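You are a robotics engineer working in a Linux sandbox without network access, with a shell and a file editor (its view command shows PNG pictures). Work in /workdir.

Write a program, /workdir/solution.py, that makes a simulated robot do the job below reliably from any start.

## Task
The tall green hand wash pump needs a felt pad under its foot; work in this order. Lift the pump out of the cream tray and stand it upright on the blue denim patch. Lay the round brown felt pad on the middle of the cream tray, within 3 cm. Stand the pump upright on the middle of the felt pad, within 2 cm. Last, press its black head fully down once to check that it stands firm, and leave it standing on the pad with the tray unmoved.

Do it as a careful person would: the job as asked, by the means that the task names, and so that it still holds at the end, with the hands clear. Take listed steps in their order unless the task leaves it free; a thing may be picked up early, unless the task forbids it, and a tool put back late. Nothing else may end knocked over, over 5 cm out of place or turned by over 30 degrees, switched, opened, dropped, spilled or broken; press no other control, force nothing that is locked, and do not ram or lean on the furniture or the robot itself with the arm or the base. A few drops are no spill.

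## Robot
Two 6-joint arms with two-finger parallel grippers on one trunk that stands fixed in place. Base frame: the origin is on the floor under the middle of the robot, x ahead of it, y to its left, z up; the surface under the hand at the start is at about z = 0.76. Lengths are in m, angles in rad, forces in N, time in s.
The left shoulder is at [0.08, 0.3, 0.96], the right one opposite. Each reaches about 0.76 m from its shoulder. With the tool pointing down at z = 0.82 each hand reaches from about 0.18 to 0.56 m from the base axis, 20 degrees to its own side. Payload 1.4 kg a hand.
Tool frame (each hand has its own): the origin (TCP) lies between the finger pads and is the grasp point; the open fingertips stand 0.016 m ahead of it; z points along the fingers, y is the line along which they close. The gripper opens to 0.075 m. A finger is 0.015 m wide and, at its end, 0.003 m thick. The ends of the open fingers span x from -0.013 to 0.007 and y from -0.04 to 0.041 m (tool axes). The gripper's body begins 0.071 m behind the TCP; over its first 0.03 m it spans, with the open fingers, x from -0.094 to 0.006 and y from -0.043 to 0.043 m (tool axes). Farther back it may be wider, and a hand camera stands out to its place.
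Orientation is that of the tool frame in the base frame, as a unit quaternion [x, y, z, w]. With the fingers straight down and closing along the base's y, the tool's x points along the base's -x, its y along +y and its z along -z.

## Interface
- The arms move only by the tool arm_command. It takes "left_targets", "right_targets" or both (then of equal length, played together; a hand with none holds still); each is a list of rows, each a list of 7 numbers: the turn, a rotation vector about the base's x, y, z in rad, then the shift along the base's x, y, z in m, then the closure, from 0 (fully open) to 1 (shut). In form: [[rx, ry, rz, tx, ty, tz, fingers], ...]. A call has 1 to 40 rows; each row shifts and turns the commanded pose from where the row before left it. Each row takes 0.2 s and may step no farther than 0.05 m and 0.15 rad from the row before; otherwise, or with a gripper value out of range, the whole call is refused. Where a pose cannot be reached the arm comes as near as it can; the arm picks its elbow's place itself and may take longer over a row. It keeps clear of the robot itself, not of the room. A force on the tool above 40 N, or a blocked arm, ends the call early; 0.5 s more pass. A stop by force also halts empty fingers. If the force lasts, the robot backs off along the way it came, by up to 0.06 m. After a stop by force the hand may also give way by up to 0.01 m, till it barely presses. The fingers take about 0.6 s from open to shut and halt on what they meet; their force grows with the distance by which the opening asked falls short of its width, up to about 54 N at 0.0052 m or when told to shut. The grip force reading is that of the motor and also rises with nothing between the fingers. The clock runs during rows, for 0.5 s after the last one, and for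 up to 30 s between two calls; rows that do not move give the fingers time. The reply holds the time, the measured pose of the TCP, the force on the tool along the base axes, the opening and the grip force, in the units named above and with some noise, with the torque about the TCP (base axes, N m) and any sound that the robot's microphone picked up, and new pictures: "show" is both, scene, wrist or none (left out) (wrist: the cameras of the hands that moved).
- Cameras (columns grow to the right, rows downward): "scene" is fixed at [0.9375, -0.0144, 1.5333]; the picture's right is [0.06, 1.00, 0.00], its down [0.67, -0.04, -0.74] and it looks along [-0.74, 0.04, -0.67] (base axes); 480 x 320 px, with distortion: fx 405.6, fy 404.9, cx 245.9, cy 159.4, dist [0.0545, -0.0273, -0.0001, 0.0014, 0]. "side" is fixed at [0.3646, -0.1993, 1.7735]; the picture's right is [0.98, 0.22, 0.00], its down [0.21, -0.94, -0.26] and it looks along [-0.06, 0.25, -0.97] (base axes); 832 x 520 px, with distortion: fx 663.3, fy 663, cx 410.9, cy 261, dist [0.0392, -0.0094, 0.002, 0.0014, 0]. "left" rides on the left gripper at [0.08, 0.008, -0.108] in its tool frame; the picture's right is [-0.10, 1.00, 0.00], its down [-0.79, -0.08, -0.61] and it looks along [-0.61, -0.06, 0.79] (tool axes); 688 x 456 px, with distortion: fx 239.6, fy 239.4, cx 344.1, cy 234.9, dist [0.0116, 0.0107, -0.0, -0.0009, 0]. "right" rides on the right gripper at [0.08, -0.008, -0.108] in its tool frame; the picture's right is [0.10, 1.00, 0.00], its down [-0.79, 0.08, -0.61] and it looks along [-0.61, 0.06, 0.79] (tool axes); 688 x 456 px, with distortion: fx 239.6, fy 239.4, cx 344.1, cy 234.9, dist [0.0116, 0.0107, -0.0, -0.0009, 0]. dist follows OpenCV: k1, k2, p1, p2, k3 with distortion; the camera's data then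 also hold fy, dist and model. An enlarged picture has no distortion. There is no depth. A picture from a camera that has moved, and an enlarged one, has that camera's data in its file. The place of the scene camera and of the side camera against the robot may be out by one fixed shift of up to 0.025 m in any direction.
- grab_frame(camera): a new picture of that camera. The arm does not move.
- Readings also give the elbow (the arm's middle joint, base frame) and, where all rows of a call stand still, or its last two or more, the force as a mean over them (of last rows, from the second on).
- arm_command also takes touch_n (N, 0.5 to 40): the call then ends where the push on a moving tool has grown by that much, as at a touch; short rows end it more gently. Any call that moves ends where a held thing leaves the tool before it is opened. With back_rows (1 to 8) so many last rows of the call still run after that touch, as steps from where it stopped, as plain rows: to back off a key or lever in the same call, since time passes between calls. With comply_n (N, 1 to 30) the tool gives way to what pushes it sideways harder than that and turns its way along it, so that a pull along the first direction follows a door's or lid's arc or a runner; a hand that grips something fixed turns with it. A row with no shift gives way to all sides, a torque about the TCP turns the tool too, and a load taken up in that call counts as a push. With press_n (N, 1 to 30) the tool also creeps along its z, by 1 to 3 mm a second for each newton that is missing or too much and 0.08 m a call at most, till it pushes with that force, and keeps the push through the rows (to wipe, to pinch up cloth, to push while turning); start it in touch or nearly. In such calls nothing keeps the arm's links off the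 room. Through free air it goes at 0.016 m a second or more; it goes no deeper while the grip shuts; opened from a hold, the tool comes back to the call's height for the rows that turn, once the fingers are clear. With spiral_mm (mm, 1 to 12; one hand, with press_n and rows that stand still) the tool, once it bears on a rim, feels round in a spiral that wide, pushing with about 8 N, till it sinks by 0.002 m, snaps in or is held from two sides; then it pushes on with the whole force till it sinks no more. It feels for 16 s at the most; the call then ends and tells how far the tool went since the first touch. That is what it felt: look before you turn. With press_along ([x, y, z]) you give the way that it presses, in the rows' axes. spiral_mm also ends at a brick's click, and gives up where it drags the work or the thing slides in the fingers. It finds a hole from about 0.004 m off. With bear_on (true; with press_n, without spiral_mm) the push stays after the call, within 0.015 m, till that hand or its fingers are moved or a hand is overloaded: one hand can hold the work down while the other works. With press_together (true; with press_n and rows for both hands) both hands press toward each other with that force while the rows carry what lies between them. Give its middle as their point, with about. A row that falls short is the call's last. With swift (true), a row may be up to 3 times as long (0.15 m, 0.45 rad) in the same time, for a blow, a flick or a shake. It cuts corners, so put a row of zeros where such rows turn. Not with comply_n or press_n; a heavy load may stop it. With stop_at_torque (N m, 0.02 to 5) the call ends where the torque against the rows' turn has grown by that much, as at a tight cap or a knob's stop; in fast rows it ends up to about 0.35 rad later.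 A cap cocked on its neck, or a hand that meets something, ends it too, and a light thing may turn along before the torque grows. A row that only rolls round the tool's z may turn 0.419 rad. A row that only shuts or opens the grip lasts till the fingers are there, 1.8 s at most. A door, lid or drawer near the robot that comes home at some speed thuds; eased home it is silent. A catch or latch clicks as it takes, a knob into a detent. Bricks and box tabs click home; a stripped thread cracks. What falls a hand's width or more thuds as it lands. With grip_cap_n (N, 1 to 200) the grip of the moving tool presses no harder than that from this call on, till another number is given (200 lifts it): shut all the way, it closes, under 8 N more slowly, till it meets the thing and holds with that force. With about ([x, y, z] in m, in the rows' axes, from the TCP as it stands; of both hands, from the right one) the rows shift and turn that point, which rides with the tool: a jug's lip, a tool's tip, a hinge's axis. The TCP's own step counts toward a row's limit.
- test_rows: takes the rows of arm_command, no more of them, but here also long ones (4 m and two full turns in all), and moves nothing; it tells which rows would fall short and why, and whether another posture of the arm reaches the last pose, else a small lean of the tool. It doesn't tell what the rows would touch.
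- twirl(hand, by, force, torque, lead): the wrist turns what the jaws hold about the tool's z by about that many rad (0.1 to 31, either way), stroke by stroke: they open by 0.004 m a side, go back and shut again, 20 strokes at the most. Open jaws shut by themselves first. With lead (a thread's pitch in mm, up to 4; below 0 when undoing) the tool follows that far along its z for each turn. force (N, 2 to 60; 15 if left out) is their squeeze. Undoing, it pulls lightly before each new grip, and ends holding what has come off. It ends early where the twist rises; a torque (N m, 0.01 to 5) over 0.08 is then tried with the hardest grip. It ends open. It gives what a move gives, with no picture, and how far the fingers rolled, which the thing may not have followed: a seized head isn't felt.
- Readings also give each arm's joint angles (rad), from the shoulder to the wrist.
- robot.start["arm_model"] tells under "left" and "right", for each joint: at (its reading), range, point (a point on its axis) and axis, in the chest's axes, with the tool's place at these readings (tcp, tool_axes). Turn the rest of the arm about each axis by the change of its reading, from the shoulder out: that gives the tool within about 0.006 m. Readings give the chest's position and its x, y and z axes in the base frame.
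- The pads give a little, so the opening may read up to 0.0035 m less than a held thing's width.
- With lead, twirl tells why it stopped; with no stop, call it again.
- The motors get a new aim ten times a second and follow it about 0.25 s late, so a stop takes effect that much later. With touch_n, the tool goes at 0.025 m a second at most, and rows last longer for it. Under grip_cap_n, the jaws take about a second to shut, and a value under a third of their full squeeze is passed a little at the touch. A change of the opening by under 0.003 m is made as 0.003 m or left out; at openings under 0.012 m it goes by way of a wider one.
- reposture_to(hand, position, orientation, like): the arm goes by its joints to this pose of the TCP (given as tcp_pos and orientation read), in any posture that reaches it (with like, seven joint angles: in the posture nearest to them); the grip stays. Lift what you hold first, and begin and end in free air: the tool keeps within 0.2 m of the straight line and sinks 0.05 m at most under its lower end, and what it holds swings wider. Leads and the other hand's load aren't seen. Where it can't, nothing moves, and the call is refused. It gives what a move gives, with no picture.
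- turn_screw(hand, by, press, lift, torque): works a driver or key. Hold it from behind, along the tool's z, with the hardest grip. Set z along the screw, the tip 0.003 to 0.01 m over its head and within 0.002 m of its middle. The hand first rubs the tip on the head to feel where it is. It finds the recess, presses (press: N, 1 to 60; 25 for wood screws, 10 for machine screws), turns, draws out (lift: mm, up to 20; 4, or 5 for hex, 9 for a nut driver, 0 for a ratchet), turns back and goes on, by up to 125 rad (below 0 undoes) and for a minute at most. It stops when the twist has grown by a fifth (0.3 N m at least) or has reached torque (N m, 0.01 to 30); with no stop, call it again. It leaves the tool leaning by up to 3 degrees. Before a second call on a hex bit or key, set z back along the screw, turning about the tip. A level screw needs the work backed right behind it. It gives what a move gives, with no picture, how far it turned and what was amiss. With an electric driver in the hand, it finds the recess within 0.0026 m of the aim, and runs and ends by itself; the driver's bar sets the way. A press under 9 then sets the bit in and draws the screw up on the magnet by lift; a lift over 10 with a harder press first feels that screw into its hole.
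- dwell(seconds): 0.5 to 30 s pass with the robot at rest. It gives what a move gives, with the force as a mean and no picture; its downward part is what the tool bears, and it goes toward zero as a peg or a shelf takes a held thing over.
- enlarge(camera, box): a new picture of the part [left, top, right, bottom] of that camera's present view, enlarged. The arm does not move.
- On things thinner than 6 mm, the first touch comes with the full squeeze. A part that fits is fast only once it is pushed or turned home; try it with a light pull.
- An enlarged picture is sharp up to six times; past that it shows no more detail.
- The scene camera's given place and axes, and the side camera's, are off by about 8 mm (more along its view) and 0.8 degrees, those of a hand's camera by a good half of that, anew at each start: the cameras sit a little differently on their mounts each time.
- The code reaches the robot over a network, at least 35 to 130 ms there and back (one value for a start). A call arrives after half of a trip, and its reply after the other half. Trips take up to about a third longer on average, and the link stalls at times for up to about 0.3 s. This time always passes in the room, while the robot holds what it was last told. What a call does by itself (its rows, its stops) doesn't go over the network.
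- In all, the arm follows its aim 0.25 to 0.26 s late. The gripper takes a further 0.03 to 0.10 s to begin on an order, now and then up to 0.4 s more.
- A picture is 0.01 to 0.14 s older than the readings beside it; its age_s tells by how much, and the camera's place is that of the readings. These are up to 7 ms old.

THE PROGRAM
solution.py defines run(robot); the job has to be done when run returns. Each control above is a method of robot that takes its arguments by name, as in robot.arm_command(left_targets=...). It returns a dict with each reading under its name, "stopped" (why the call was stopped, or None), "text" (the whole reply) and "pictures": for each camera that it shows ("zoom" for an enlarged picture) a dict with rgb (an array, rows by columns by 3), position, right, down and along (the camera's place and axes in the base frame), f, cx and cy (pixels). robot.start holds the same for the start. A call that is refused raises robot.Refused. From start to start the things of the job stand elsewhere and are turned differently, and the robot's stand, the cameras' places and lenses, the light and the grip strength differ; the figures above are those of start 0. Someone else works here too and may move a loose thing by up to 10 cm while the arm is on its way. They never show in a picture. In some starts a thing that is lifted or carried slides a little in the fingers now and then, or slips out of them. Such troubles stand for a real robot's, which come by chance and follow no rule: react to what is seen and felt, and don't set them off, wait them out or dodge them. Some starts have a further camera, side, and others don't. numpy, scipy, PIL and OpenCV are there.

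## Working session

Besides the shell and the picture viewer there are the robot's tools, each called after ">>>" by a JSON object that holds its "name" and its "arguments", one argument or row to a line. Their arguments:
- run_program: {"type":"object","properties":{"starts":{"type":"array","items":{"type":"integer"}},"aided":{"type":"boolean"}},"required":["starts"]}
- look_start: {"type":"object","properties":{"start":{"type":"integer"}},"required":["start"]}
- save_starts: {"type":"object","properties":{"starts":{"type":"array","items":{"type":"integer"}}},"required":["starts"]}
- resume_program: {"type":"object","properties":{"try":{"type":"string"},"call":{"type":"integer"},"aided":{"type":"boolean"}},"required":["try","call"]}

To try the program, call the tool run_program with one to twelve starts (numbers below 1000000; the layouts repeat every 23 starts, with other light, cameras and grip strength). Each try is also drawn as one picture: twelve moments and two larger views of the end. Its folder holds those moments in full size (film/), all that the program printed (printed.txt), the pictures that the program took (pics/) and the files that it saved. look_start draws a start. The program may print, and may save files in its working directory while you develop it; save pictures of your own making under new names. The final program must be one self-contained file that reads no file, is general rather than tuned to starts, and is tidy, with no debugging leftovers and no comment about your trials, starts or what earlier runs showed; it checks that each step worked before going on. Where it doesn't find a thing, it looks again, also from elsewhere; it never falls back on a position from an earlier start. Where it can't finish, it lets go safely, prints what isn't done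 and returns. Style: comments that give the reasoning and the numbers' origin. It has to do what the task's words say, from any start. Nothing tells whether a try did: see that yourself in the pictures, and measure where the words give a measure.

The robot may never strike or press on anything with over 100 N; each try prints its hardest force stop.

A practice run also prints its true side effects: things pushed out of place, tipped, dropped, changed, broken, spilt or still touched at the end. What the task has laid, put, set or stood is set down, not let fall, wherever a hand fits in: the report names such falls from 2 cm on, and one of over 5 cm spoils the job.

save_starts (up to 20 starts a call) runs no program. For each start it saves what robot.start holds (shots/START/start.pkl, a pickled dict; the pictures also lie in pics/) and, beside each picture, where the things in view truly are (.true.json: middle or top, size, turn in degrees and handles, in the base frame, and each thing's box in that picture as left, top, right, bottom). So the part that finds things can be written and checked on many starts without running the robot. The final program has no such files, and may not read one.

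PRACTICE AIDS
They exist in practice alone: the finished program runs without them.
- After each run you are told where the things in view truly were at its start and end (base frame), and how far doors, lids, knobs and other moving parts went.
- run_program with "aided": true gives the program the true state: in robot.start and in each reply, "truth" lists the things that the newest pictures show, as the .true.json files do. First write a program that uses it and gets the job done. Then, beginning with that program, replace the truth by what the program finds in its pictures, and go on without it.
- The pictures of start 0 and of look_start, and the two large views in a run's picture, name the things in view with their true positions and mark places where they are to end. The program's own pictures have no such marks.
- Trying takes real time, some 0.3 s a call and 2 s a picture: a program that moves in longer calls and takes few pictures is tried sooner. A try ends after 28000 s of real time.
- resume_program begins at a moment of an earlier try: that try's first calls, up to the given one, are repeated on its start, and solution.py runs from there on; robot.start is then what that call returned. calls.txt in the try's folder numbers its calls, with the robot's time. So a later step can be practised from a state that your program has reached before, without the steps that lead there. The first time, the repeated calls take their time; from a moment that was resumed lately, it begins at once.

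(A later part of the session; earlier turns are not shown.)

```bash
cd /workdir && ls runs/005_start0 | head -80; cut -c1-190 runs/005_start0/trace.txt | sed -n 1,140p
```

```text
calls.txt
film
film.png
log.pkl
pics
printed.txt
solution.py
trace.txt
v000l.jpg
v000r.jpg
v002l.jpg
v004l.jpg
v007r.jpg
v009r.jpg
v011r.jpg
v013r.jpg
v016r.jpg
v019r.jpg
v022r.jpg
v025l.jpg
v043r.jpg
v046l.jpg
v050l.jpg
v052l.jpg
v057l.jpg
v059l.jpg
v062l.jpg
v065l.jpg
v076l.jpg
v085r.jpg
v088r.jpg
v090r.jpg
v095r.jpg
v098r.jpg
v101r.jpg
v103l.jpg
v106l.jpg
v112l.jpg
v116r.jpg
v120r.jpg
v122r.jpg
v124r.jpg
v127r.jpg
v130r.jpg
v133r.jpg
v136r.jpg
v139r.jpg
v142r.jpg
v145r.jpg
v148r.jpg
v165r.jpg
== survey
     fit Fingers 0.96/77 [395.  299.4 881. ] tilt [-0.1 -0.4] moved [-2.4  2.  -3.8]
     fit Fingers 0.94/75 [ 400.9 -299.2  877.3] tilt [0.1 0.4] moved [ 2.9  1.3 -6.9]
== watch
1 l mv [-101.8 -132.8   95.2] at [294.8 164.8 979.4] err [-0.8  0.2 -0.6] [0.2 0.1 0.1] F [1.8 0.2 1.3] w 75.0
2 PIC left pump [0.435, 0.05, 0.84] 0 pad [0.432, 0.267, 0.762] 0 head  -0.0
     locate Pump 1.00/76 [436.   57.6 764. ] tilt [0. 0.] moved [-59.   27.6  -0. ] dtcp [ 1.1  4.1 -0.7] [ 1.5 -0.5 -0.1]
     locate Tray 0.89/85 [441.1  55.7 759.9] tilt [0. 0.] moved [-53.9  25.7  -0.1] dtcp [ 3.4  3.3 -1.1] [ 1.4 -1.  -0.1]
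     locate Pad 1.00/32 [433.5 274.1 759.9] tilt [ 0. -0.] moved [-61.5 244.1  -0.1] dtcp [ 3.3  3.8 -0.8] [ 1.4 -1.   0. ]
== watch
3 l mv [-25.2  -4.4 -18.6] at [273.7 164.7 961.3] err [0.7 0.6 1.3] [-0.1 -0.3 -0.1] F [ 2.5 -0.4  1. ] w 75.0
4 PIC left pump [0.435, 0.05, 0.84] 0 pad [0.432, 0.267, 0.762] 0 head  -0.0
     locate Pump 1.00/76 [440.3  56.5 764.2] tilt [-0. -0.] moved [-1.  -0.2  0. ] dtcp [-0.1  0.1 -0.1] [0.  0.  0.1]
     locate Tray 0.90/86 [440.6  56.7 759.9] tilt [0. 0.] moved [-1.   0.1  0. ] dtcp [-0.2  0.3 -0.1] [0.1 0.  0.1]
     locate Pad 1.00/32 [432.4 274.1 759.9] tilt [ 0. -0.] moved [-1.1  0.  -0. ] dtcp [-0.1  0.3 -0. ] [0.1 0.  0.1]
5 r mv [-50.   0.  80.] at [ 347.6 -300.2  963. ] err [-0.4  0.3 -1.2] [0.  0.7 0. ] F [ 0.9 -0.8 -1.9] w 75.0
== watch
6 r mv [-24.  247.6 -13. ] at [323.6 -54.1 949.5] err [-0.  -1.5 -0.5] [ 0.3 -0.1 -0.3] F [-0.1 -0.9  1.3] w 75.0
7 PIC right pump [0.435, 0.05, 0.84] 0 pad [0.432, 0.267, 0.762] 0 head  -0.0
     locate Pump 1.00/76 [437.3  42.6 764.2] tilt [-0. -0.] moved [ -3.1 -14.3   0. ] dtcp [  2.5 -13.9  -8.5] [-4.8 -1.2  0.1]
     locate Tray 0.84/79 [437.   41.6 759.9] tilt [0. 0.] moved [ -3.7 -15.1  -0. ] dtcp [  2.1 -14.5  -8.1] [-4.9 -1.1  0.2]
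== pump_to_denim
== grasp_pump
8 r mv [ 29.4  36.4 -42.1] at [355.5 -32.  899.6] err [0.3 0.2 0.3] [-0.3 -0.6  0. ] F [ 0.1 -0.2  2.5] w 75.0
9 PIC right pump [0.435, 0.05, 0.84] 0 pad [0.432, 0.267, 0.762] 0 head  -0.0
     locate Pump 0.92/70 [434.7  40.5 764.3] tilt [-0. -0.] moved [-1.9 -1.2  0. ] dtcp [-0.7 -0.2 -1.4] [-0.4 -0.1  0.6]
10 r mv [ 39.2  35.8 -28.9] at [394.6   4.4 869.9] err [0.6 0.9 0.6] [-0.1  0.   0.5] F [-3.  -1.   1.1] w 75.0
11 PIC right pump [0.435, 0.05, 0.84] 0 pad [0.432, 0.267, 0.762] 0 head  -0.0
     locate Pump 0.89/68 [434.   40.7 764.3] tilt [-0. -0.] moved [-0.7  0.2 -0. ] dtcp [-0.2 -0.1  0. ] [ 0.   0.1 -0.1]
12 r mv [39.6 36.4 -0.6] at [434.5  41.1 870.6] err [0.5 0.4 1.3] [ 0.5 -0.3 -0.2] F [-2.8 -2.8  1.9] w 75.0
13 PIC right pump [0.435, 0.05, 0.84] 0 pad [0.432, 0.267, 0.762] 0 head  -0.0
     locate Pump 0.85/56 [429.5  40.  764.2] tilt [-0. -0.] moved [-4.5 -0.7 -0.1] dtcp [-0.9 -0.8  1.3] [-0.2  0.   0.1]
14 r mv [-4.1 -0.4 -2.7] at [430.   38.5 868.2] err [ 0.5 -1.4 -1. ] [-0.1  0.4 -0. ] F [ 2.5  1.2 -1.3] w 75.0
15 r grip 1.00 w 46.1 25.4 at [428.2  38.6 866.7]
16 PIC right pump [0.435, 0.05, 0.84] 0 pad [0.432, 0.267, 0.762] 0 head  -0.0
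     fit Pump 0.93/55 [430.4  42.  766.5] tilt [0.4 0.6] moved [1.  2.  2.3]
== carry
17 r mv [-1.  -0.8 47.5] at [420.9  29.9 892.6] err [ -6.3  -8.  -21.6] [-2.6  2.8 -0.3] F [-0.6  0.6 -5.8] w 46.1
18 r mv [ 6.3  8.  21.6] at [426.1  39.1 911.3] err [-1.1  1.3 -2.9] [-0.5  0.3  0.5] F [ 0.7 -0.4 -4.9] w 46.1
19 PIC right pump [0.431, 0.051, 0.883] 0 pad [0.432, 0.267, 0.762] 0 head  -0.0
     fit Pump 0.84/52 [429.   42.3 811.1] tilt [0.1 1. ] moved [ 0.3 -0.3  0. ]
20 r mv [ -46.2 -273.3    2.8] at [ 376.3 -228.   923.7] err [-3.7  6.1  9.6] [-0.1 -0.8  0.1] F [ 2.3  1.  -3. ] w 46.1
21 r mv [ 3.7 -6.1 -9.6] at [ 379.4 -232.9  914.5] err [-0.6  1.2  0.4] [ 0.2 -0.  -0.1] F [-1.8  1.3 -0.3] w 46.1
22 PIC right pump [0.392, -0.221, 0.89] 2 pad [0.432, 0.267, 0.762] 0 head  -0.0
     fit Pump 0.80/48 [ 384.4 -231.8  814.4] tilt [0.1 0.2] moved [-0.1 -0.6 -0. ]
23 r mv [  0.7  -0.6 -38.4] at [ 380.6 -233.9  877.5] err [ 0.6 -0.4  1.4] [-0.1 -0.1  0.1] F [ 1.   1.9 -0.6] w 46.1
== watch
24 l mv [ -13.6 -192.8    8.7] at [261.  -28.7 968.4] err [ 1.  -1.  -1.6] [0.1 0.4 0.2] F [-1.6  4.1 -0.9] w 75.0
25 PIC left pump [0.394, -0.222, 0.853] 1 pad [0.432, 0.267, 0.762] 0 head  -0.0
     locate Pump 0.76/58 [ 407.9 -226.6  777.3] tilt [-1.6  0.4] moved [22.1  6.6 -0.1] dtcp [-0.  0. -0.] [ 0.  0. -0.]
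   >> denim (array([ 0.5, -0.2,  0.8]), np.float32(0.042)) [ 0.4 -0.2  0.8]
26 r mv [ -0.6   0.4 -10.4] at [ 379.1 -233.8  866.8] err [-1.  -0.2 -0.4] [-0.   0.5 -0.3] F [ 1.   0.3 -0.5] w 46.1
27 r mv [ 1.   0.2 -3. ] at [ 381.6 -233.5  865.2] err [1.5 0.  1.4] [ 0.1 -0.8  0.1] F [0.2 0.6 0.6] w 46.1
28 r mv [-1.5 -0.  -3. ] at [ 381.2 -233.1  863.7] err [1.2 0.4 1.4] [ 0.2 -0.6 -0. ] F [-2.3  0.1 -3.5] w 46.1
29 r mv [-1.2 -0.4 -3. ] at [ 381.1 -232.3  863.4] err [1.  1.2 2.7] [ 0.1 -0.5  0.1] F [-2.3 -1.   2.4] w 46.1
30 r mv [-1.  -1.2 -3. ] at [ 382.1 -233.5  863.4] err [2. 0. 3.] [ 0.1 -0.8  0.2] F [-1.9  0.   2.9] w 46.1
31 r mv [-2. -0. -3.] at [ 382.  -232.8  862.8] err [1.9 0.7 2.5] [ 0.2 -0.6 -0.1] F [-0.4 -0.2  0.7] w 46.1
32 r mv [-1.9 -0.7 -3. ] at [ 382.1 -233.3  862.7] err [2.  0.3 2.9] [ 0.3 -0.6 -0. ] F [-1.7  0.9  2.9] w 46.1
== let_go
33 r grip 0.00 w 75.0 0.1 at [ 381.6 -233.8  861.4]
34 r mv [-49.  -10.1   0. ] at [ 334.7 -243.6  864.2] err [2.1 0.2 2.8] [ 0.2 -0.5 -0.1] F [ 3.4  2.2 -3.1] w 75.0
35 r mv [-60.9 -12.3  27.2] at [ 313.8 -248.   878. ] err [ 39.9   8.  -13.4] [ 0.3 -0.8 -0.1] F [2.4 2.7 0. ] w 75.0
36 r mv [-39.9  -8.   13.4] at [ 313.8 -248.   878. ] err [ 39.9   8.  -13.4] [ 0.3 -0.8 -0.1] F [ 2.4  2.  -0.1] w 75.0
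37 r mv [-39.9  -8.   13.4] at [ 313.8 -248.1  878. ] err [ 39.9   7.9 -13.4] [ 0.3 -0.8 -0.1] F [ 2.3  2.1 -0.6] w 75.0
38 r mv [-39.9  -7.9  13.4] at [ 313.8 -248.1  877.9] err [ 39.9   7.9 -13.5] [ 0.3 -0.8 -0.1] F [2.3 1.7 0.9] w 75.0
39 r mv [-39.9  -7.9  13.5] at [ 313.7 -248.1  877.9] err [ 39.9   7.9 -13.5] [ 0.3 -0.8 -0.1] F [ 2.2  1.4 -0.2] w 75.0
40 r mv [-39.9  -7.9  13.5] at [ 313.7 -248.1  877.8] err [ 39.9   7.9 -13.6] [ 0.3 -0.8 -0.1] F [3.6 1.8 0.3] w 75.0
41 r mv [-39.9  -7.9  13.6] at [ 313.7 -248.1  877.8] err [ 39.9   7.9 -13.6] [ 0.3 -0.8 -0.1] F [2.7 2.  0.7] w 75.0
42 r mv [-39.9  -7.9  13.6] at [ 313.6 -248.2  877.7] err [ 39.8   7.8 -13.7] [ 0.3 -0.8 -0.1] F [2.5 1.6 0. ] w 75.0
43 PIC right pump [0.399, -0.219, 0.84] 0 pad [0.432, 0.267, 0.762] 0 head  -0.0
     locate Pump 0.88/67 [ 389.8 -229.4  764. ] tilt [-0.  0.] moved [ 1.7  2.5 -0. ] dtcp [0.9 1.7 1.5] [ 0.8  0.  -0.1]
== lay_pad
44 l mv [141.5 304.9 -68.5] at [400.2 276.3 899.7] err [-2.3  0.2 -0.2] [-0.1 -0.2  0.1] F [-3.3 -0.5 -1.6] w 75.0
45 l grip 0.41 w 44.0 0.0 at [401.8 275.9 900. ]
46 PIC left pump [0.399, -0.219, 0.84] 0 pad [0.432, 0.267, 0.762] 0 head  -0.0
     locate Pad 1.00/32 [434.5 275.3 759.8] tilt [ 0. -0.] moved [ 2.1  1.2 -0.1] dtcp [-0.5 -0.1  3.1] [-0.  -0.4 -0.1]
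     locate Tray 0.87/76 [436.9  53.5 759.9] tilt [0. 0.] moved [-0.1 11.9 -0. ] dtcp [-0.6 -1.4  3.7] [-0.6 -0.4 -1.7]
47 l mv [ 29.7  -2.7 -68.1] at [432.3 272.  838.1] err [1.4 0.2 2.6] [-0.  -0.2 -0.4] F [-2.8  1.1  1.1] w 44.0
48 l mv [-1.4 -0.2 -2.6] at [428.2 272.  833.6] err [-2.7  0.2 -2. ] [0.2 0.3 0.2] F [-0.7  1.4  1.8] w 44.0
49 l mv [ 2.7 -0.2  2. ] at [432.3 271.5 835.4] err [ 1.4 -0.3 -0.1] [-0.2 -0.  -0.1] F [-6.9  0.8  0.1] w 44.0
50 PIC left pump [0.399, -0.219, 0.84] 0 pad [0.432, 0.267, 0.762] 0 head  -0.0
     locate Pad 1.00/32 [435.8 270.3 759.9] tilt [ 0. -0.] moved [ 0.8 -1.3  0. ] dtcp [ 0.5 -0.1 -0.8] [-0.   0.  -0.1]
51 l mv [ -1.   -0.8 -44.1] at [431.5 270.9 791.2] err [-0.3  0.3  0.6] [ 0.2  0.  -0.1] F [0.1 0.6 1.5] w 44.0
52 PIC left pump [0.399, -0.219, 0.84] 0 pad [0.432, 0.267, 0.762] 0 head  -0.0
     locate Pad 1.00/32 [435.2 269.1 759.9] tilt [ 0. -0.] moved [-0.6 -1.3  0. ] dtcp [ 0.1 -0.1 -0.1] [-0.  0. -0.]
53 l mv [ -0.4  -1.5 -12.4] at [430.1 269.1 779.1] err [-1.  -0.2  0.5] [0.  0.3 0.2] F [-2.   0.5  0.3] w 44.0
54 l mv [ 1.   0.2 -3. ] at [430.1 269.4 778.8] err [-1.   0.1  2.7] [ 0.1  0.3 -0.1] F [-3.  -0.4  3.6] w 44.0
55 l mv [ 1.  -0.1 -3. ] at [430.1 269.6 778.6] err [-1.   0.3  2.8] [ 0.   0.3 -0.1] F [-3.1 -1.1  8.9] w 44.0
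56 l mv [ 1.  -0.3 -3. ] at [430.3 269.3 777.9] err [-0.8 -0.   2.3] [0.4 0.  0. ] F [-2.1 -0.2 12.1] w 43.9
57 PIC left pump [0.399, -0.219, 0.84] 0 pad [0.432, 0.267, 0.762] 0 head  -0.0
58 l grip 1.00 w 26.6 6.1 at [431.8 270.2 777.9]
59 PIC left pump [0.399, -0.219, 0.84] 0 pad [0.432, 0.268, 0.762] 2 head  -0.0
60 l mv [ 0.  0. 60.] at [431.8 268.4 827.5] err [ -0.   -1.8 -10.4] [-0.7  0.3 -0.3] F [-1.6 -0.8 -2.7] w 26.2
61 l mv [ 0.   1.8 10.4] at [431.8 269.4 837. ] err [-0.  -0.8 -0.9] [-0.1 -0.2  0. ] F [ 0.1  1.1 -2.9] w 26.2
62 PIC left pump [0.399, -0.219, 0.84] 0 pad [0.432, 0.266, 0.82] 1 head  -0.0
63 l mv [   1.7 -213.6    2.7] at [435.3  59.2 843.3] err [1.8 3.5 3.6] [-0.1 -0.4  0.3] F [-3.4  3.  -0.1] w 26.2
64 l mv [-1.8 -3.5 -3.6] at [433.9  55.3 840.1] err [ 0.3 -0.5  0.4] [-0.   0.1 -0.2] F [-4.5  3.7  0.2] w 26.2
65 PIC left pump [0.399, -0.219, 0.84] 0 pad [0.434, 0.054, 0.822] 1 head  -0.0
     locate Tray 0.87/64 [435.7  51.4 760. ] tilt [0.1 0. ] moved [-1.2 -2.1  0.1] dtcp [-1.1  1.5 -3.6] [0.5 0.3 0.2]
66 l mv [ -0.4  -3.1 -44.7] at [432.4  52.6 792.8] err [ 0. -1.  1.] [-0.1 -0.1 -0.1] F [0.1 0.9 2.8] w 26.2
67 l mv [ -0.   1. -10.] at [431.7  53.3 782.1] err [-0.6 -0.3 -0.7] [-0.1  0.  -0.1] F [0.6 0.  2.3] w 26.2
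68 l mv [ 0.6  0.3 -3. ] at [431.9  54.5 780.9] err [-0.4  0.8  1.8] [ 0.1 -0.   0.1] F [-1.6  1.   3.4] w 26.2
69 l mv [ 0.4 -0.8 -3. ] at [431.4  53.4 780.9] err [-0.9 -0.2  3. ] [0.1 0.1 0.3] F [-3.3  2.3  3.8] w 26.2
70 l mv [ 0.9  0.2 -3. ] at [435.8  53.3 780.7] err [ 3.5 -0.4  2.8] [-0.1 -0.5 -0.1] F [-3.2  2.5  5.6] w 26.2
71 l grip 0.33 w 50.2 0.1 at [435.8  52.9 781.6]
72 l mv [-3.5  0.8 58.1] at [428.7  55.4 825.6] err [ -3.6   1.8 -14.2] [0.5 1.  0.1] F [ 0.8  1.2 -2.5] w 50.2
73 l mv [ 3.6 -1.8 14.2] at [432.5  52.8 841. ] err [ 0.1 -0.9  1.2] [-0.1 -0.2 -0.2] F [ 0.4 -0.5 -1.3] w 50.2
74 l grip 0.00 w 75.0 0.0 at [432.8  52.7 842. ]
== watch
75 l mv [-138.8   92.6  108. ] at [297.1 145.1 953.5] err [ 3.1 -0.2  3.5] [-0.1 -0.5  0.2] F [ 2.7 -1.   1.5] w 75.0
76 PIC left pump [0.399, -0.219, 0.84] 0 pad [0.437, 0.05, 0.766] 0 head  -0.0
     locate Pad 1.00/32 [441.6  49.3 764. ] tilt [-0.  0.] moved [ 5.9 -2.1 -0. ] dtcp [ 1.3 -0.9  2.3] [-0.3 -0.4 -0. ]
     locate Tray 0.87/90 [440.5  50.4 760.1] tilt [0.1 0. ] moved [ 4.8 -1.   0.1] dtcp [ 0.5 -0.2  0.6] [-0.  -0.2 -0.1]
== pump_to_pad
== grasp_pump
77 r mv [-32.3  -5.9  19.8] at [ 313.1 -247.   877.3] err [ 30.9   5.4 -21.7] [ 1.2 -0.8 -0.6] F [ 1.3  0.5 -0.4] w 75.0
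78 r mv [-30.9  -5.4  21.7] at [ 313.1 -247.   877.3] err [ 30.9   5.4 -21.7] [ 1.2 -0.8 -0.6] F [1.4 1.1 0.1] w 75.0
79 r mv [-30.9  -5.4  21.7] at [ 313.1 -247.   877.3] err [ 30.9   5.4 -21.7] [ 1.2 -0.8 -0.6] F [1.6 1.7 0.1] w 75.0
80 r mv [-30.9  -5.4  21.7] at [ 313.1 -247.1  877.2] err [ 30.9   5.3 -21.8] [ 1.2 -0.8 -0.6] F [ 1.1  0.7 -1. ] w 75.0
81 r mv [-30.9  -5.3  21.8] at [ 313.1 -247.1  877.2] err [ 30.9   5.3 -21.8] [ 1.2 -0.8 -0.6] F [ 2.1  0.6 -0.3] w 75.0
82 r mv [-30.9  -5.3  21.8] at [ 313.1 -247.1  877.2] err [ 30.9   5.3 -21.8] [ 1.2 -0.8 -0.6] F [1.  0.7 0.1] w 75.0
83 r mv [-30.9  -5.3  21.8] at [ 313.  -247.1  877.2] err [ 30.8   5.3 -21.8] [ 1.2 -0.8 -0.6] F [ 0.8  1.6 -0.3] w 75.0
84 r mv [-30.8  -5.3  21.8] at [ 313.  -247.1  877.2] err [ 30.8   5.3 -21.8] [ 1.2 -0.8 -0.6] F [0.9 1.  0.1] w 75.0
85 PIC right pump [0.399, -0.219, 0.84] 0 pad [0.437, 0.05, 0.766] 0 head  -0.0
     locate Pump 0.89/68 [ 390.  -228.6  764. ] tilt [-0.  0.] moved [0.2 0.7 0. ] dtcp [0.  0.2 0. ] [0.1 0.1 0. ]
86 r mv [23.2  6.6 -8.2] at [ 333.9 -241.3  864.4] err [-2.3 -1.1 -4.6] [-0.   0.7  0.2] F [-3.  -1.1  0.4] w 75.0
87 r mv [2.3 1.1 4.6] at [ 335.8 -240.1  868.8] err [-0.5  0.1 -0.2] [ 0.1  0.2 -0. ] F [ 0.4 -0.5 -2.9] w 75.0
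88 PIC right pump [0.399, -0.219, 0.84] 0 pad [0.437, 0.05, 0.766] 0 head  -0.0
     locate Pump 0.83/63 [ 390.1 -227.1  764. ] tilt [-0.   0.1] moved [ 0.1  1.5 -0. ] dtcp [0.2 0.1 0.2] [0. 0. 0.]
89 r mv [54.1 12.9 -0. ] at [ 389.8 -227.3  869.2] err [-0.3 -0.2  0.3] [ 0.1 -0.5 -0.1] F [-2.4 -3.2  0.5] w 75.0
90 PIC right pump [0.399, -0.219, 0.84] 0 pad [0.437, 0.05, 0.766] 0 head  -0.0
     locate Pump 0.81/54 [ 387.7 -227.3  763.8] tilt [-0.  0.] moved [-2.4 -0.2 -0.1] dtcp [0.2 0.1 1.5] [ 0.  -0.2 -0. ]
91 r mv [-2.3 -0.1 -1.8] at [ 389.4 -226.7  870. ] err [1.7 0.6 1.1] [-0.3 -0.2 -0.1] F [ 2.2 -1.3 -2.3] w 75.0
92 r mv [-1.7 -0.6 -1.1] at [ 384.9 -227.7  867.1] err [-2.8 -0.3 -1.8] [-0.1  0.7  0.3] F [ 1.6  1.8 -1.2] w 75.0
93 r mv [2.8 0.3 1.8] at [ 387.2 -226.6  868.7] err [-0.5  0.7 -0.1] [ 0.3 -0.2  0.1] F [-2.1 -0.3  0.1] w 75.0
94 r grip 1.00 w 46.1 26.1 at [ 387.2 -227.5  867.4]
95 PIC right pump [0.399, -0.219, 0.84] 0 pad [0.437, 0.05, 0.766] 0 head  -0.0
     fit Pump 0.78/46 [ 388.8 -227.2  765.9] tilt [1.6 1. ] moved [1.1 0.1 2. ]
== carry
96 r mv [ 0.   0.2 48.1] at [ 377.  -228.6  902.6] err [-10.2  -1.4 -13. ] [-0.9  3.3  0.2] F [ 0.6 -0.8 -5.1] w 46.1
```

```bash
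cd /workdir && cut -c1-190 runs/005_start0/trace.txt | sed -n 141,280p
```

```text
97 r mv [10.2  1.4 13. ] at [ 388.1 -227.1  916. ] err [0.9 0.2 0.4] [ 0.1 -0.  -0.2] F [-3.5 -0.1 -5.6] w 46.1
98 PIC right pump [0.399, -0.218, 0.887] 0 pad [0.437, 0.05, 0.766] 0 head  -0.0
     fit Pump 0.72/43 [ 389.9 -227.1  814.6] tilt [2.  0.8] moved [ 0.2 -0.2  0.2]
99 r mv [ 47.9 278.6  -0.6] at [438.2  44.5 910.9] err [ 2.2 -7.  -4.5] [ 0.1  0.2 -0.2] F [-3.5 -3.2 -2.7] w 46.1
100 r mv [-2.2  7.   4.5] at [436.   51.5 914.5] err [ 0.   0.  -0.9] [0.1 0.2 0.4] F [-2.1 -2.8 -2.2] w 46.1
101 PIC right pump [0.441, 0.061, 0.882] 2 pad [0.437, 0.05, 0.766] 0 head  -0.0
     fit Pump 0.80/47 [436.9  53.4 812.4] tilt [0.9 1.3] moved [-0.5  1.  -0.7]
102 r mv [  0.5  -1.  -29.5] at [435.8  50.9 885.8] err [-0.7  0.3  0.7] [-0.2 -0.  -0.3] F [ 0.6 -1.1  0.8] w 46.1
103 PIC left pump [0.441, 0.059, 0.854] 2 pad [0.437, 0.05, 0.766] 0 head  -0.0
     locate Pump 0.84/64 [444.6  57.6 778.7] tilt [0.2 1.9] moved [ 7.6  5.3 -5. ] dtcp [ 0. -0.  0.] [-0. -0. -0.]
   >> spy [ 7.   5.3 10.7] [ 7.6  5.3 -5. ] [0. 0. 1.]
104 r mv [-6.9 -5.6 -9.7] at [430.5  44.8 876.5] err [ 1.6 -0.4  0.5] [-0.  -0.4 -0. ] F [ 2.9  3.5 -3.6] w 46.1
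105 r mv [-1.6  0.4 -0.5] at [428.3  46.5 876. ] err [-0.6  1.3 -0. ] [ 0.3 -0.3  0.1] F [ 2.3  2.1 -2.7] w 46.1
106 PIC left pump [0.434, 0.055, 0.844] 1 pad [0.436, 0.05, 0.766] 1 head  -0.0
     locate Pump 0.84/64 [436.1  54.9 767.9] tilt [0.3 1.2] moved [ 6.2  6.1 -6.1] dtcp [ 0. -0.  0.] [-0. -0. -0.]
   >> spy [-1.5  2.6 -0.1] [ 6.2  6.1 -6.1] [0. 0. 1.]
107 r mv [ 2.  -2.1 -3. ] at [430.2  44.8 875.9] err [-0.1  0.4  2.9] [ 0.1 -0.   0.1] F [-3.4 -1.9 -2.1] w 46.1
108 r mv [ 0.1 -0.4 -3. ] at [431.   45.  875.6] err [0.7 0.6 2.7] [ 0.4 -0.3 -0.1] F [-1.3  0.3 -1.7] w 46.1
109 r mv [-0.7 -0.6 -3. ] at [431.5  44.2 874.9] err [ 1.2 -0.3  2.3] [ 0.4 -0.3  0.2] F [-2.3 -0.4 -0.1] w 46.1
110 r mv [-1.2  0.3 -3. ] at [430.1  45.6 874.6] err [-0.2  1.2  2.7] [ 0.4 -0.2 -0. ] F [-1.4 -2.8  0.9] w 46.1
111 r mv [ 0.2 -1.2 -3. ] at [431.9  44.3 874.5] err [ 1.6 -0.1  2.9] [ 0.3 -0.3 -0.1] F [-4.5 -3.8  2.3] w 46.1
112 PIC left pump [0.436, 0.055, 0.843] 1 pad [0.438, 0.051, 0.766] 1 head  -0.0
     locate Pump 0.83/63 [438.6  55.1 767.8] tilt [0.4 1. ] moved [ 4.9  8.5 -4.7] dtcp [ 0. -0.  0.] [-0. -0. -0.]
   >> spy [ 1.   2.8 -0.2] [0. 0. 1.]
== let_go
113 r grip 0.00 w 75.0 0.1 at [432.1  44.6 875. ]
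114 r mv [-36.7 -34.    0. ] at [399.4  13.1 875.6] err [4.  2.5 0.6] [ 0.1 -0.9 -0.1] F [ 3.4  3.  -2. ] w 75.0
115 r mv [-48.  -43.2  29.4] at [352.5 -28.  908.3] err [1.1 2.1 3.3] [ 0.6 -0.4  0.1] F [ 4.2  3.2 -2.6] w 75.0
116 PIC right pump [0.436, 0.053, 0.844] 1 pad [0.438, 0.05, 0.766] 0 head  -0.0
     locate Pump 0.91/69 [433.6  44.4 768. ] tilt [ 0. -0.] moved [-0.1 -2.3  0.1] dtcp [-0.7 -1.1 -3.3] [-0.5  0.3  0. ]
     locate Tray 0.87/70 [436.8  39.1 760. ] tilt [ 0.1 -0. ] moved [ -3.7 -11.3  -0.1] dtcp [-0.2 -1.5 -3.3] [-0.8 -0.1  0.1]
== press
117 r grip 1.00 w 0.0 21.2 at [350.1 -31.9 901.9]
118 r mv [16.3 13.2 88.9] at [368.6 -17.9 993.6] err [2.2 0.7 2.8] [ 0.5 -0.3 -0.4] F [-0.5 -1.1 -2.6] w 0.0
119 r mv [-2.2 -0.7 -2.8] at [365.8 -17.7 991. ] err [-0.6  1.   0.2] [-0.2 -0.2  0.5] F [ 1.7  1.8 -0.3] w 0.0
120 PIC right pump [0.436, 0.053, 0.844] 1 pad [0.438, 0.05, 0.766] 0 head  -0.0
     locate Pump 1.00/51 [433.5  43.9 768.2] tilt [-0.  0.] moved [-1.   0.2 -0. ] dtcp [-0.1 -0.1 -0.2] [-0.   0.1 -0. ]
121 r mv [ 58.7  53.3 -10.1] at [423.3  34.8 981.2] err [-1.1 -0.8  0.4] [ 0.1 -0.  -0.1] F [-2.3 -2.7 -1.1] w 0.0
122 PIC right pump [0.436, 0.053, 0.844] 1 pad [0.438, 0.05, 0.766] 0 head  -0.0
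     locate Pump 0.94/29 [431.6  42.9 768.2] tilt [-0.  0.] moved [-1.9 -1.   0. ] dtcp [ 0.   0.1 -1.2] [-0.1  0.2 -0. ]
123 r mv [ -0.9  -0.3 -13.2] at [423.1  34.9 968.1] err [0.6 0.3 1.3] [ 0.2 -0.2 -0.1] F [ 0.  -0.5  2.2] w 0.0
124 PIC right pump [0.436, 0.053, 0.844] 1 pad [0.438, 0.05, 0.766] 0 head  -0.0
     locate Pump 0.97/35 [430.6  42.8 768.1] tilt [-0.  0.] moved [-1.  -0.1 -0.1] dtcp [-0.3 -0.2  0.3] [ 0.   0.1 -0. ]
125 r mv [-1.3 -0.2 -4. ] at [422.3  34.9 963.7] err [ 0.8  0.5 -0.7] [ 0.2 -0.2 -0.1] F [ 1.5 -0.5  2.1] w 0.0
126 r mv [-0.8 -0.5 -4. ] at [421.9  34.4 961.7] err [ 0.5 -0.1  2. ] [-0.  -0.1  0.2] F [-1.6 -1.7  1.8] w 0.0
127 PIC right pump [0.436, 0.053, 0.844] 0 pad [0.438, 0.05, 0.766] 0 head  0.0003
128 r mv [-0.5  0.1 -4. ] at [422.7  35.5 960.9] err [1.3 1.  3.2] [ 0.5 -0.4 -0.3] F [0.4 0.5 1.8] w 0.0
129 r mv [-1.3 -1.  -4. ] at [422.   36.3 959.9] err [0.5 1.9 3.1] [ 0.5 -0.7  0.4] F [0.9 1.  3.9] w 0.0
130 PIC right pump [0.436, 0.053, 0.844] 0 pad [0.438, 0.05, 0.766] 0 head  0.0014
131 r mv [-0.5 -1.9 -4. ] at [422.4  35.5 959.4] err [1.  1.1 3.4] [ 0.6 -0.6  0. ] F [-0.8 -1.   3.1] w 0.0
132 r mv [-1.  -1.1 -4. ] at [422.9  35.  958.5] err [1.4 0.6 3.1] [ 0.6 -0.4 -0.1] F [-2.3 -1.4  2.3] w 0.0
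133 PIC right pump [0.436, 0.053, 0.844] 0 pad [0.438, 0.05, 0.766] 0 head  0.0022
134 r mv [-1.4 -0.6 -4. ] at [423.1  35.9 958. ] err [1.6 1.4 3.5] [ 0.3 -0.5 -0.2] F [-2.6 -2.3  2.4] w 0.0
135 r mv [-1.6 -1.4 -4. ] at [423.8  35.8 957.5] err [2.3 1.3 3.5] [ 0.4 -0.6  0.3] F [-1.2  0.8  3.4] w 0.0
136 PIC right pump [0.436, 0.053, 0.844] 0 pad [0.438, 0.05, 0.766] 0 head  0.0029
137 r mv [-2.3 -1.3 -4. ] at [422.2  37.4 956.6] err [0.7 3.  3.1] [ 0.7 -0.3  0. ] F [-0.1 -2.5  4.7] w 0.0
138 r mv [-0.7 -3.  -4. ] at [423.7  35.2 956.1] err [2.3 0.8 3.5] [ 0.5 -0.5 -0.2] F [-0.7  0.7  5.3] w 0.0
139 PIC right pump [0.436, 0.053, 0.844] 0 pad [0.438, 0.05, 0.766] 0 head  0.0039
140 r mv [-2.3 -0.8 -4. ] at [422.8  36.5 955.7] err [1.3 2.  3.6] [ 0.4 -0.8 -0.1] F [ 0.8 -0.3  5.7] w 0.0
141 r mv [-1.3 -2.  -4. ] at [423.3  34.8 954.8] err [1.9 0.4 3. ] [ 0.5 -0.6 -0.2] F [0.6 0.9 6.9] w 0.0
142 PIC right pump [0.436, 0.053, 0.843] 0 pad [0.438, 0.05, 0.766] 0 head  0.0049
143 r mv [-1.9 -0.4 -4. ] at [422.   36.6 953.6] err [0.5 2.1 2.8] [ 0.4 -0.6  0.3] F [-1.2 -2.7  4.8] w 0.0
144 r mv [-0.5 -2.1 -4. ] at [424.1  35.1 952.9] err [2.7 0.7 3.3] [ 0.5 -0.5 -0. ] F [-2.7 -1.3  5.3] w 0.0
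145 PIC right pump [0.436, 0.053, 0.843] 0 pad [0.439, 0.05, 0.766] 0 head  0.0063
146 r mv [-2.7 -0.7 -4. ] at [422.8  37.2 952.5] err [1.3 2.8 3.7] [ 0.8 -0.5  0.1] F [-0.6 -1.7  7.4] w 0.0
147 r mv [-1.3 -2.8 -4. ] at [423.6  35.9 951.6] err [2.1 1.4 3.1] [ 0.4 -0.7  0.1] F [-2.3 -1.9  6.5] w 0.0
148 PIC right pump [0.436, 0.053, 0.843] 0 pad [0.439, 0.05, 0.766] 0 head  0.007
149 r mv [-2.1 -1.4  5. ] at [420.5  33.2 953.4] err [-1.  -1.2 -3.2] [-0.3  0.5 -0.3] F [-0.2 -0.3  4.3] w 0.0
150 r mv [1.  1.2 5. ] at [419.4  33.4 954.8] err [-2.1 -1.  -3.6] [-0.6  0.6  0.2] F [0.7 1.8 3.8] w 0.0
151 r mv [2.1 1.  5. ] at [419.3  32.7 956.4] err [-2.2 -1.7 -3.4] [-0.6  0.7 -0.1] F [ 2.  -0.2  3. ] w 0.0
152 r mv [2.2 1.7 5. ] at [419.3  32.1 957.8] err [-2.2 -2.3 -3.6] [-0.6  0.7 -0.1] F [2.6 1.8 3.3] w 0.0
153 r mv [2.2 2.3 5. ] at [419.4  32.1 958.3] err [-2.1 -2.3 -4.5] [-0.7  0.5 -0.1] F [3.4 2.  2.1] w 0.0
154 r mv [2.1 2.3 5. ] at [419.2  32.8 958.8] err [-2.3 -1.6 -4.5] [-0.7  0.5  0.1] F [-0.5  0.2  1.6] w 0.0
155 r mv [2.3 1.6 5. ] at [419.5  32.6 959.6] err [-1.9 -1.9 -4.2] [-0.7  0.8  0.1] F [-1.3 -2.  -0.3] w 0.0
156 r mv [1.9 1.9 5. ] at [419.3  33.2 960.5] err [-2.2 -1.3 -4.1] [-0.6  1.   0. ] F [2.6 0.9 0.8] w 0.0
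157 r mv [2.2 1.3 5. ] at [420.   33.2 961.5] err [-1.5 -1.2 -4. ] [-0.5  0.6  0.4] F [2.3 0.7 1.5] w 0.0
158 r mv [1.5 1.2 5. ] at [421.1  32.  961.7] err [-0.4 -2.4 -4.7] [-0.6  0.5 -0.8] F [ 0.8 -0.3 -0.3] w 0.0
159 r mv [0.4 2.4 5. ] at [420.1  33.5 962.2] err [-1.4 -0.9 -4.5] [-0.5  0.5  0.3] F [ 1.2  0.5 -0.3] w 0.0
160 r mv [1.4 0.9 5. ] at [420.5  33.1 963.5] err [-1.  -1.3 -3.8] [-0.5  0.6  0. ] F [ 1.6  0.7 -1.7] w 0.0
161 r mv [1.  1.3 5. ] at [420.6  33.1 965.1] err [-0.9 -1.3 -3.4] [-0.5  0.3 -0.3] F [-0.2  1.  -1.5] w 0.0
162 r mv [0.9 1.3 5. ] at [421.3  32.8 969.4] err [-0.2 -1.7 -0.7] [-0.1  0.3  0.1] F [-0.5  0.1 -2.5] w 0.0
163 r mv [0.2 1.7 5. ] at [421.5  35.9 975.9] err [0.1 1.5 1.5] [0.  0.  0.3] F [ 1.3  0.5 -2. ] w 0.0
164 r mv [-73.7 -69.1  14.8] at [346.9 -31.2 993.5] err [-0.9  1.9  2.8] [ 0.2 -0.3  0.1] F [2.2 2.3 1.2] w 0.0
165 PIC right pump [0.436, 0.053, 0.844] 0 pad [0.439, 0.05, 0.766] 0 head  -0.0
     locate Pump 0.96/53 [435.1  44.1 768.1] tilt [-0. -0.] moved [ 4.6  1.3 -0. ] dtcp [0.6 0.4 1.1] [ 0.  -0.2  0. ]
```

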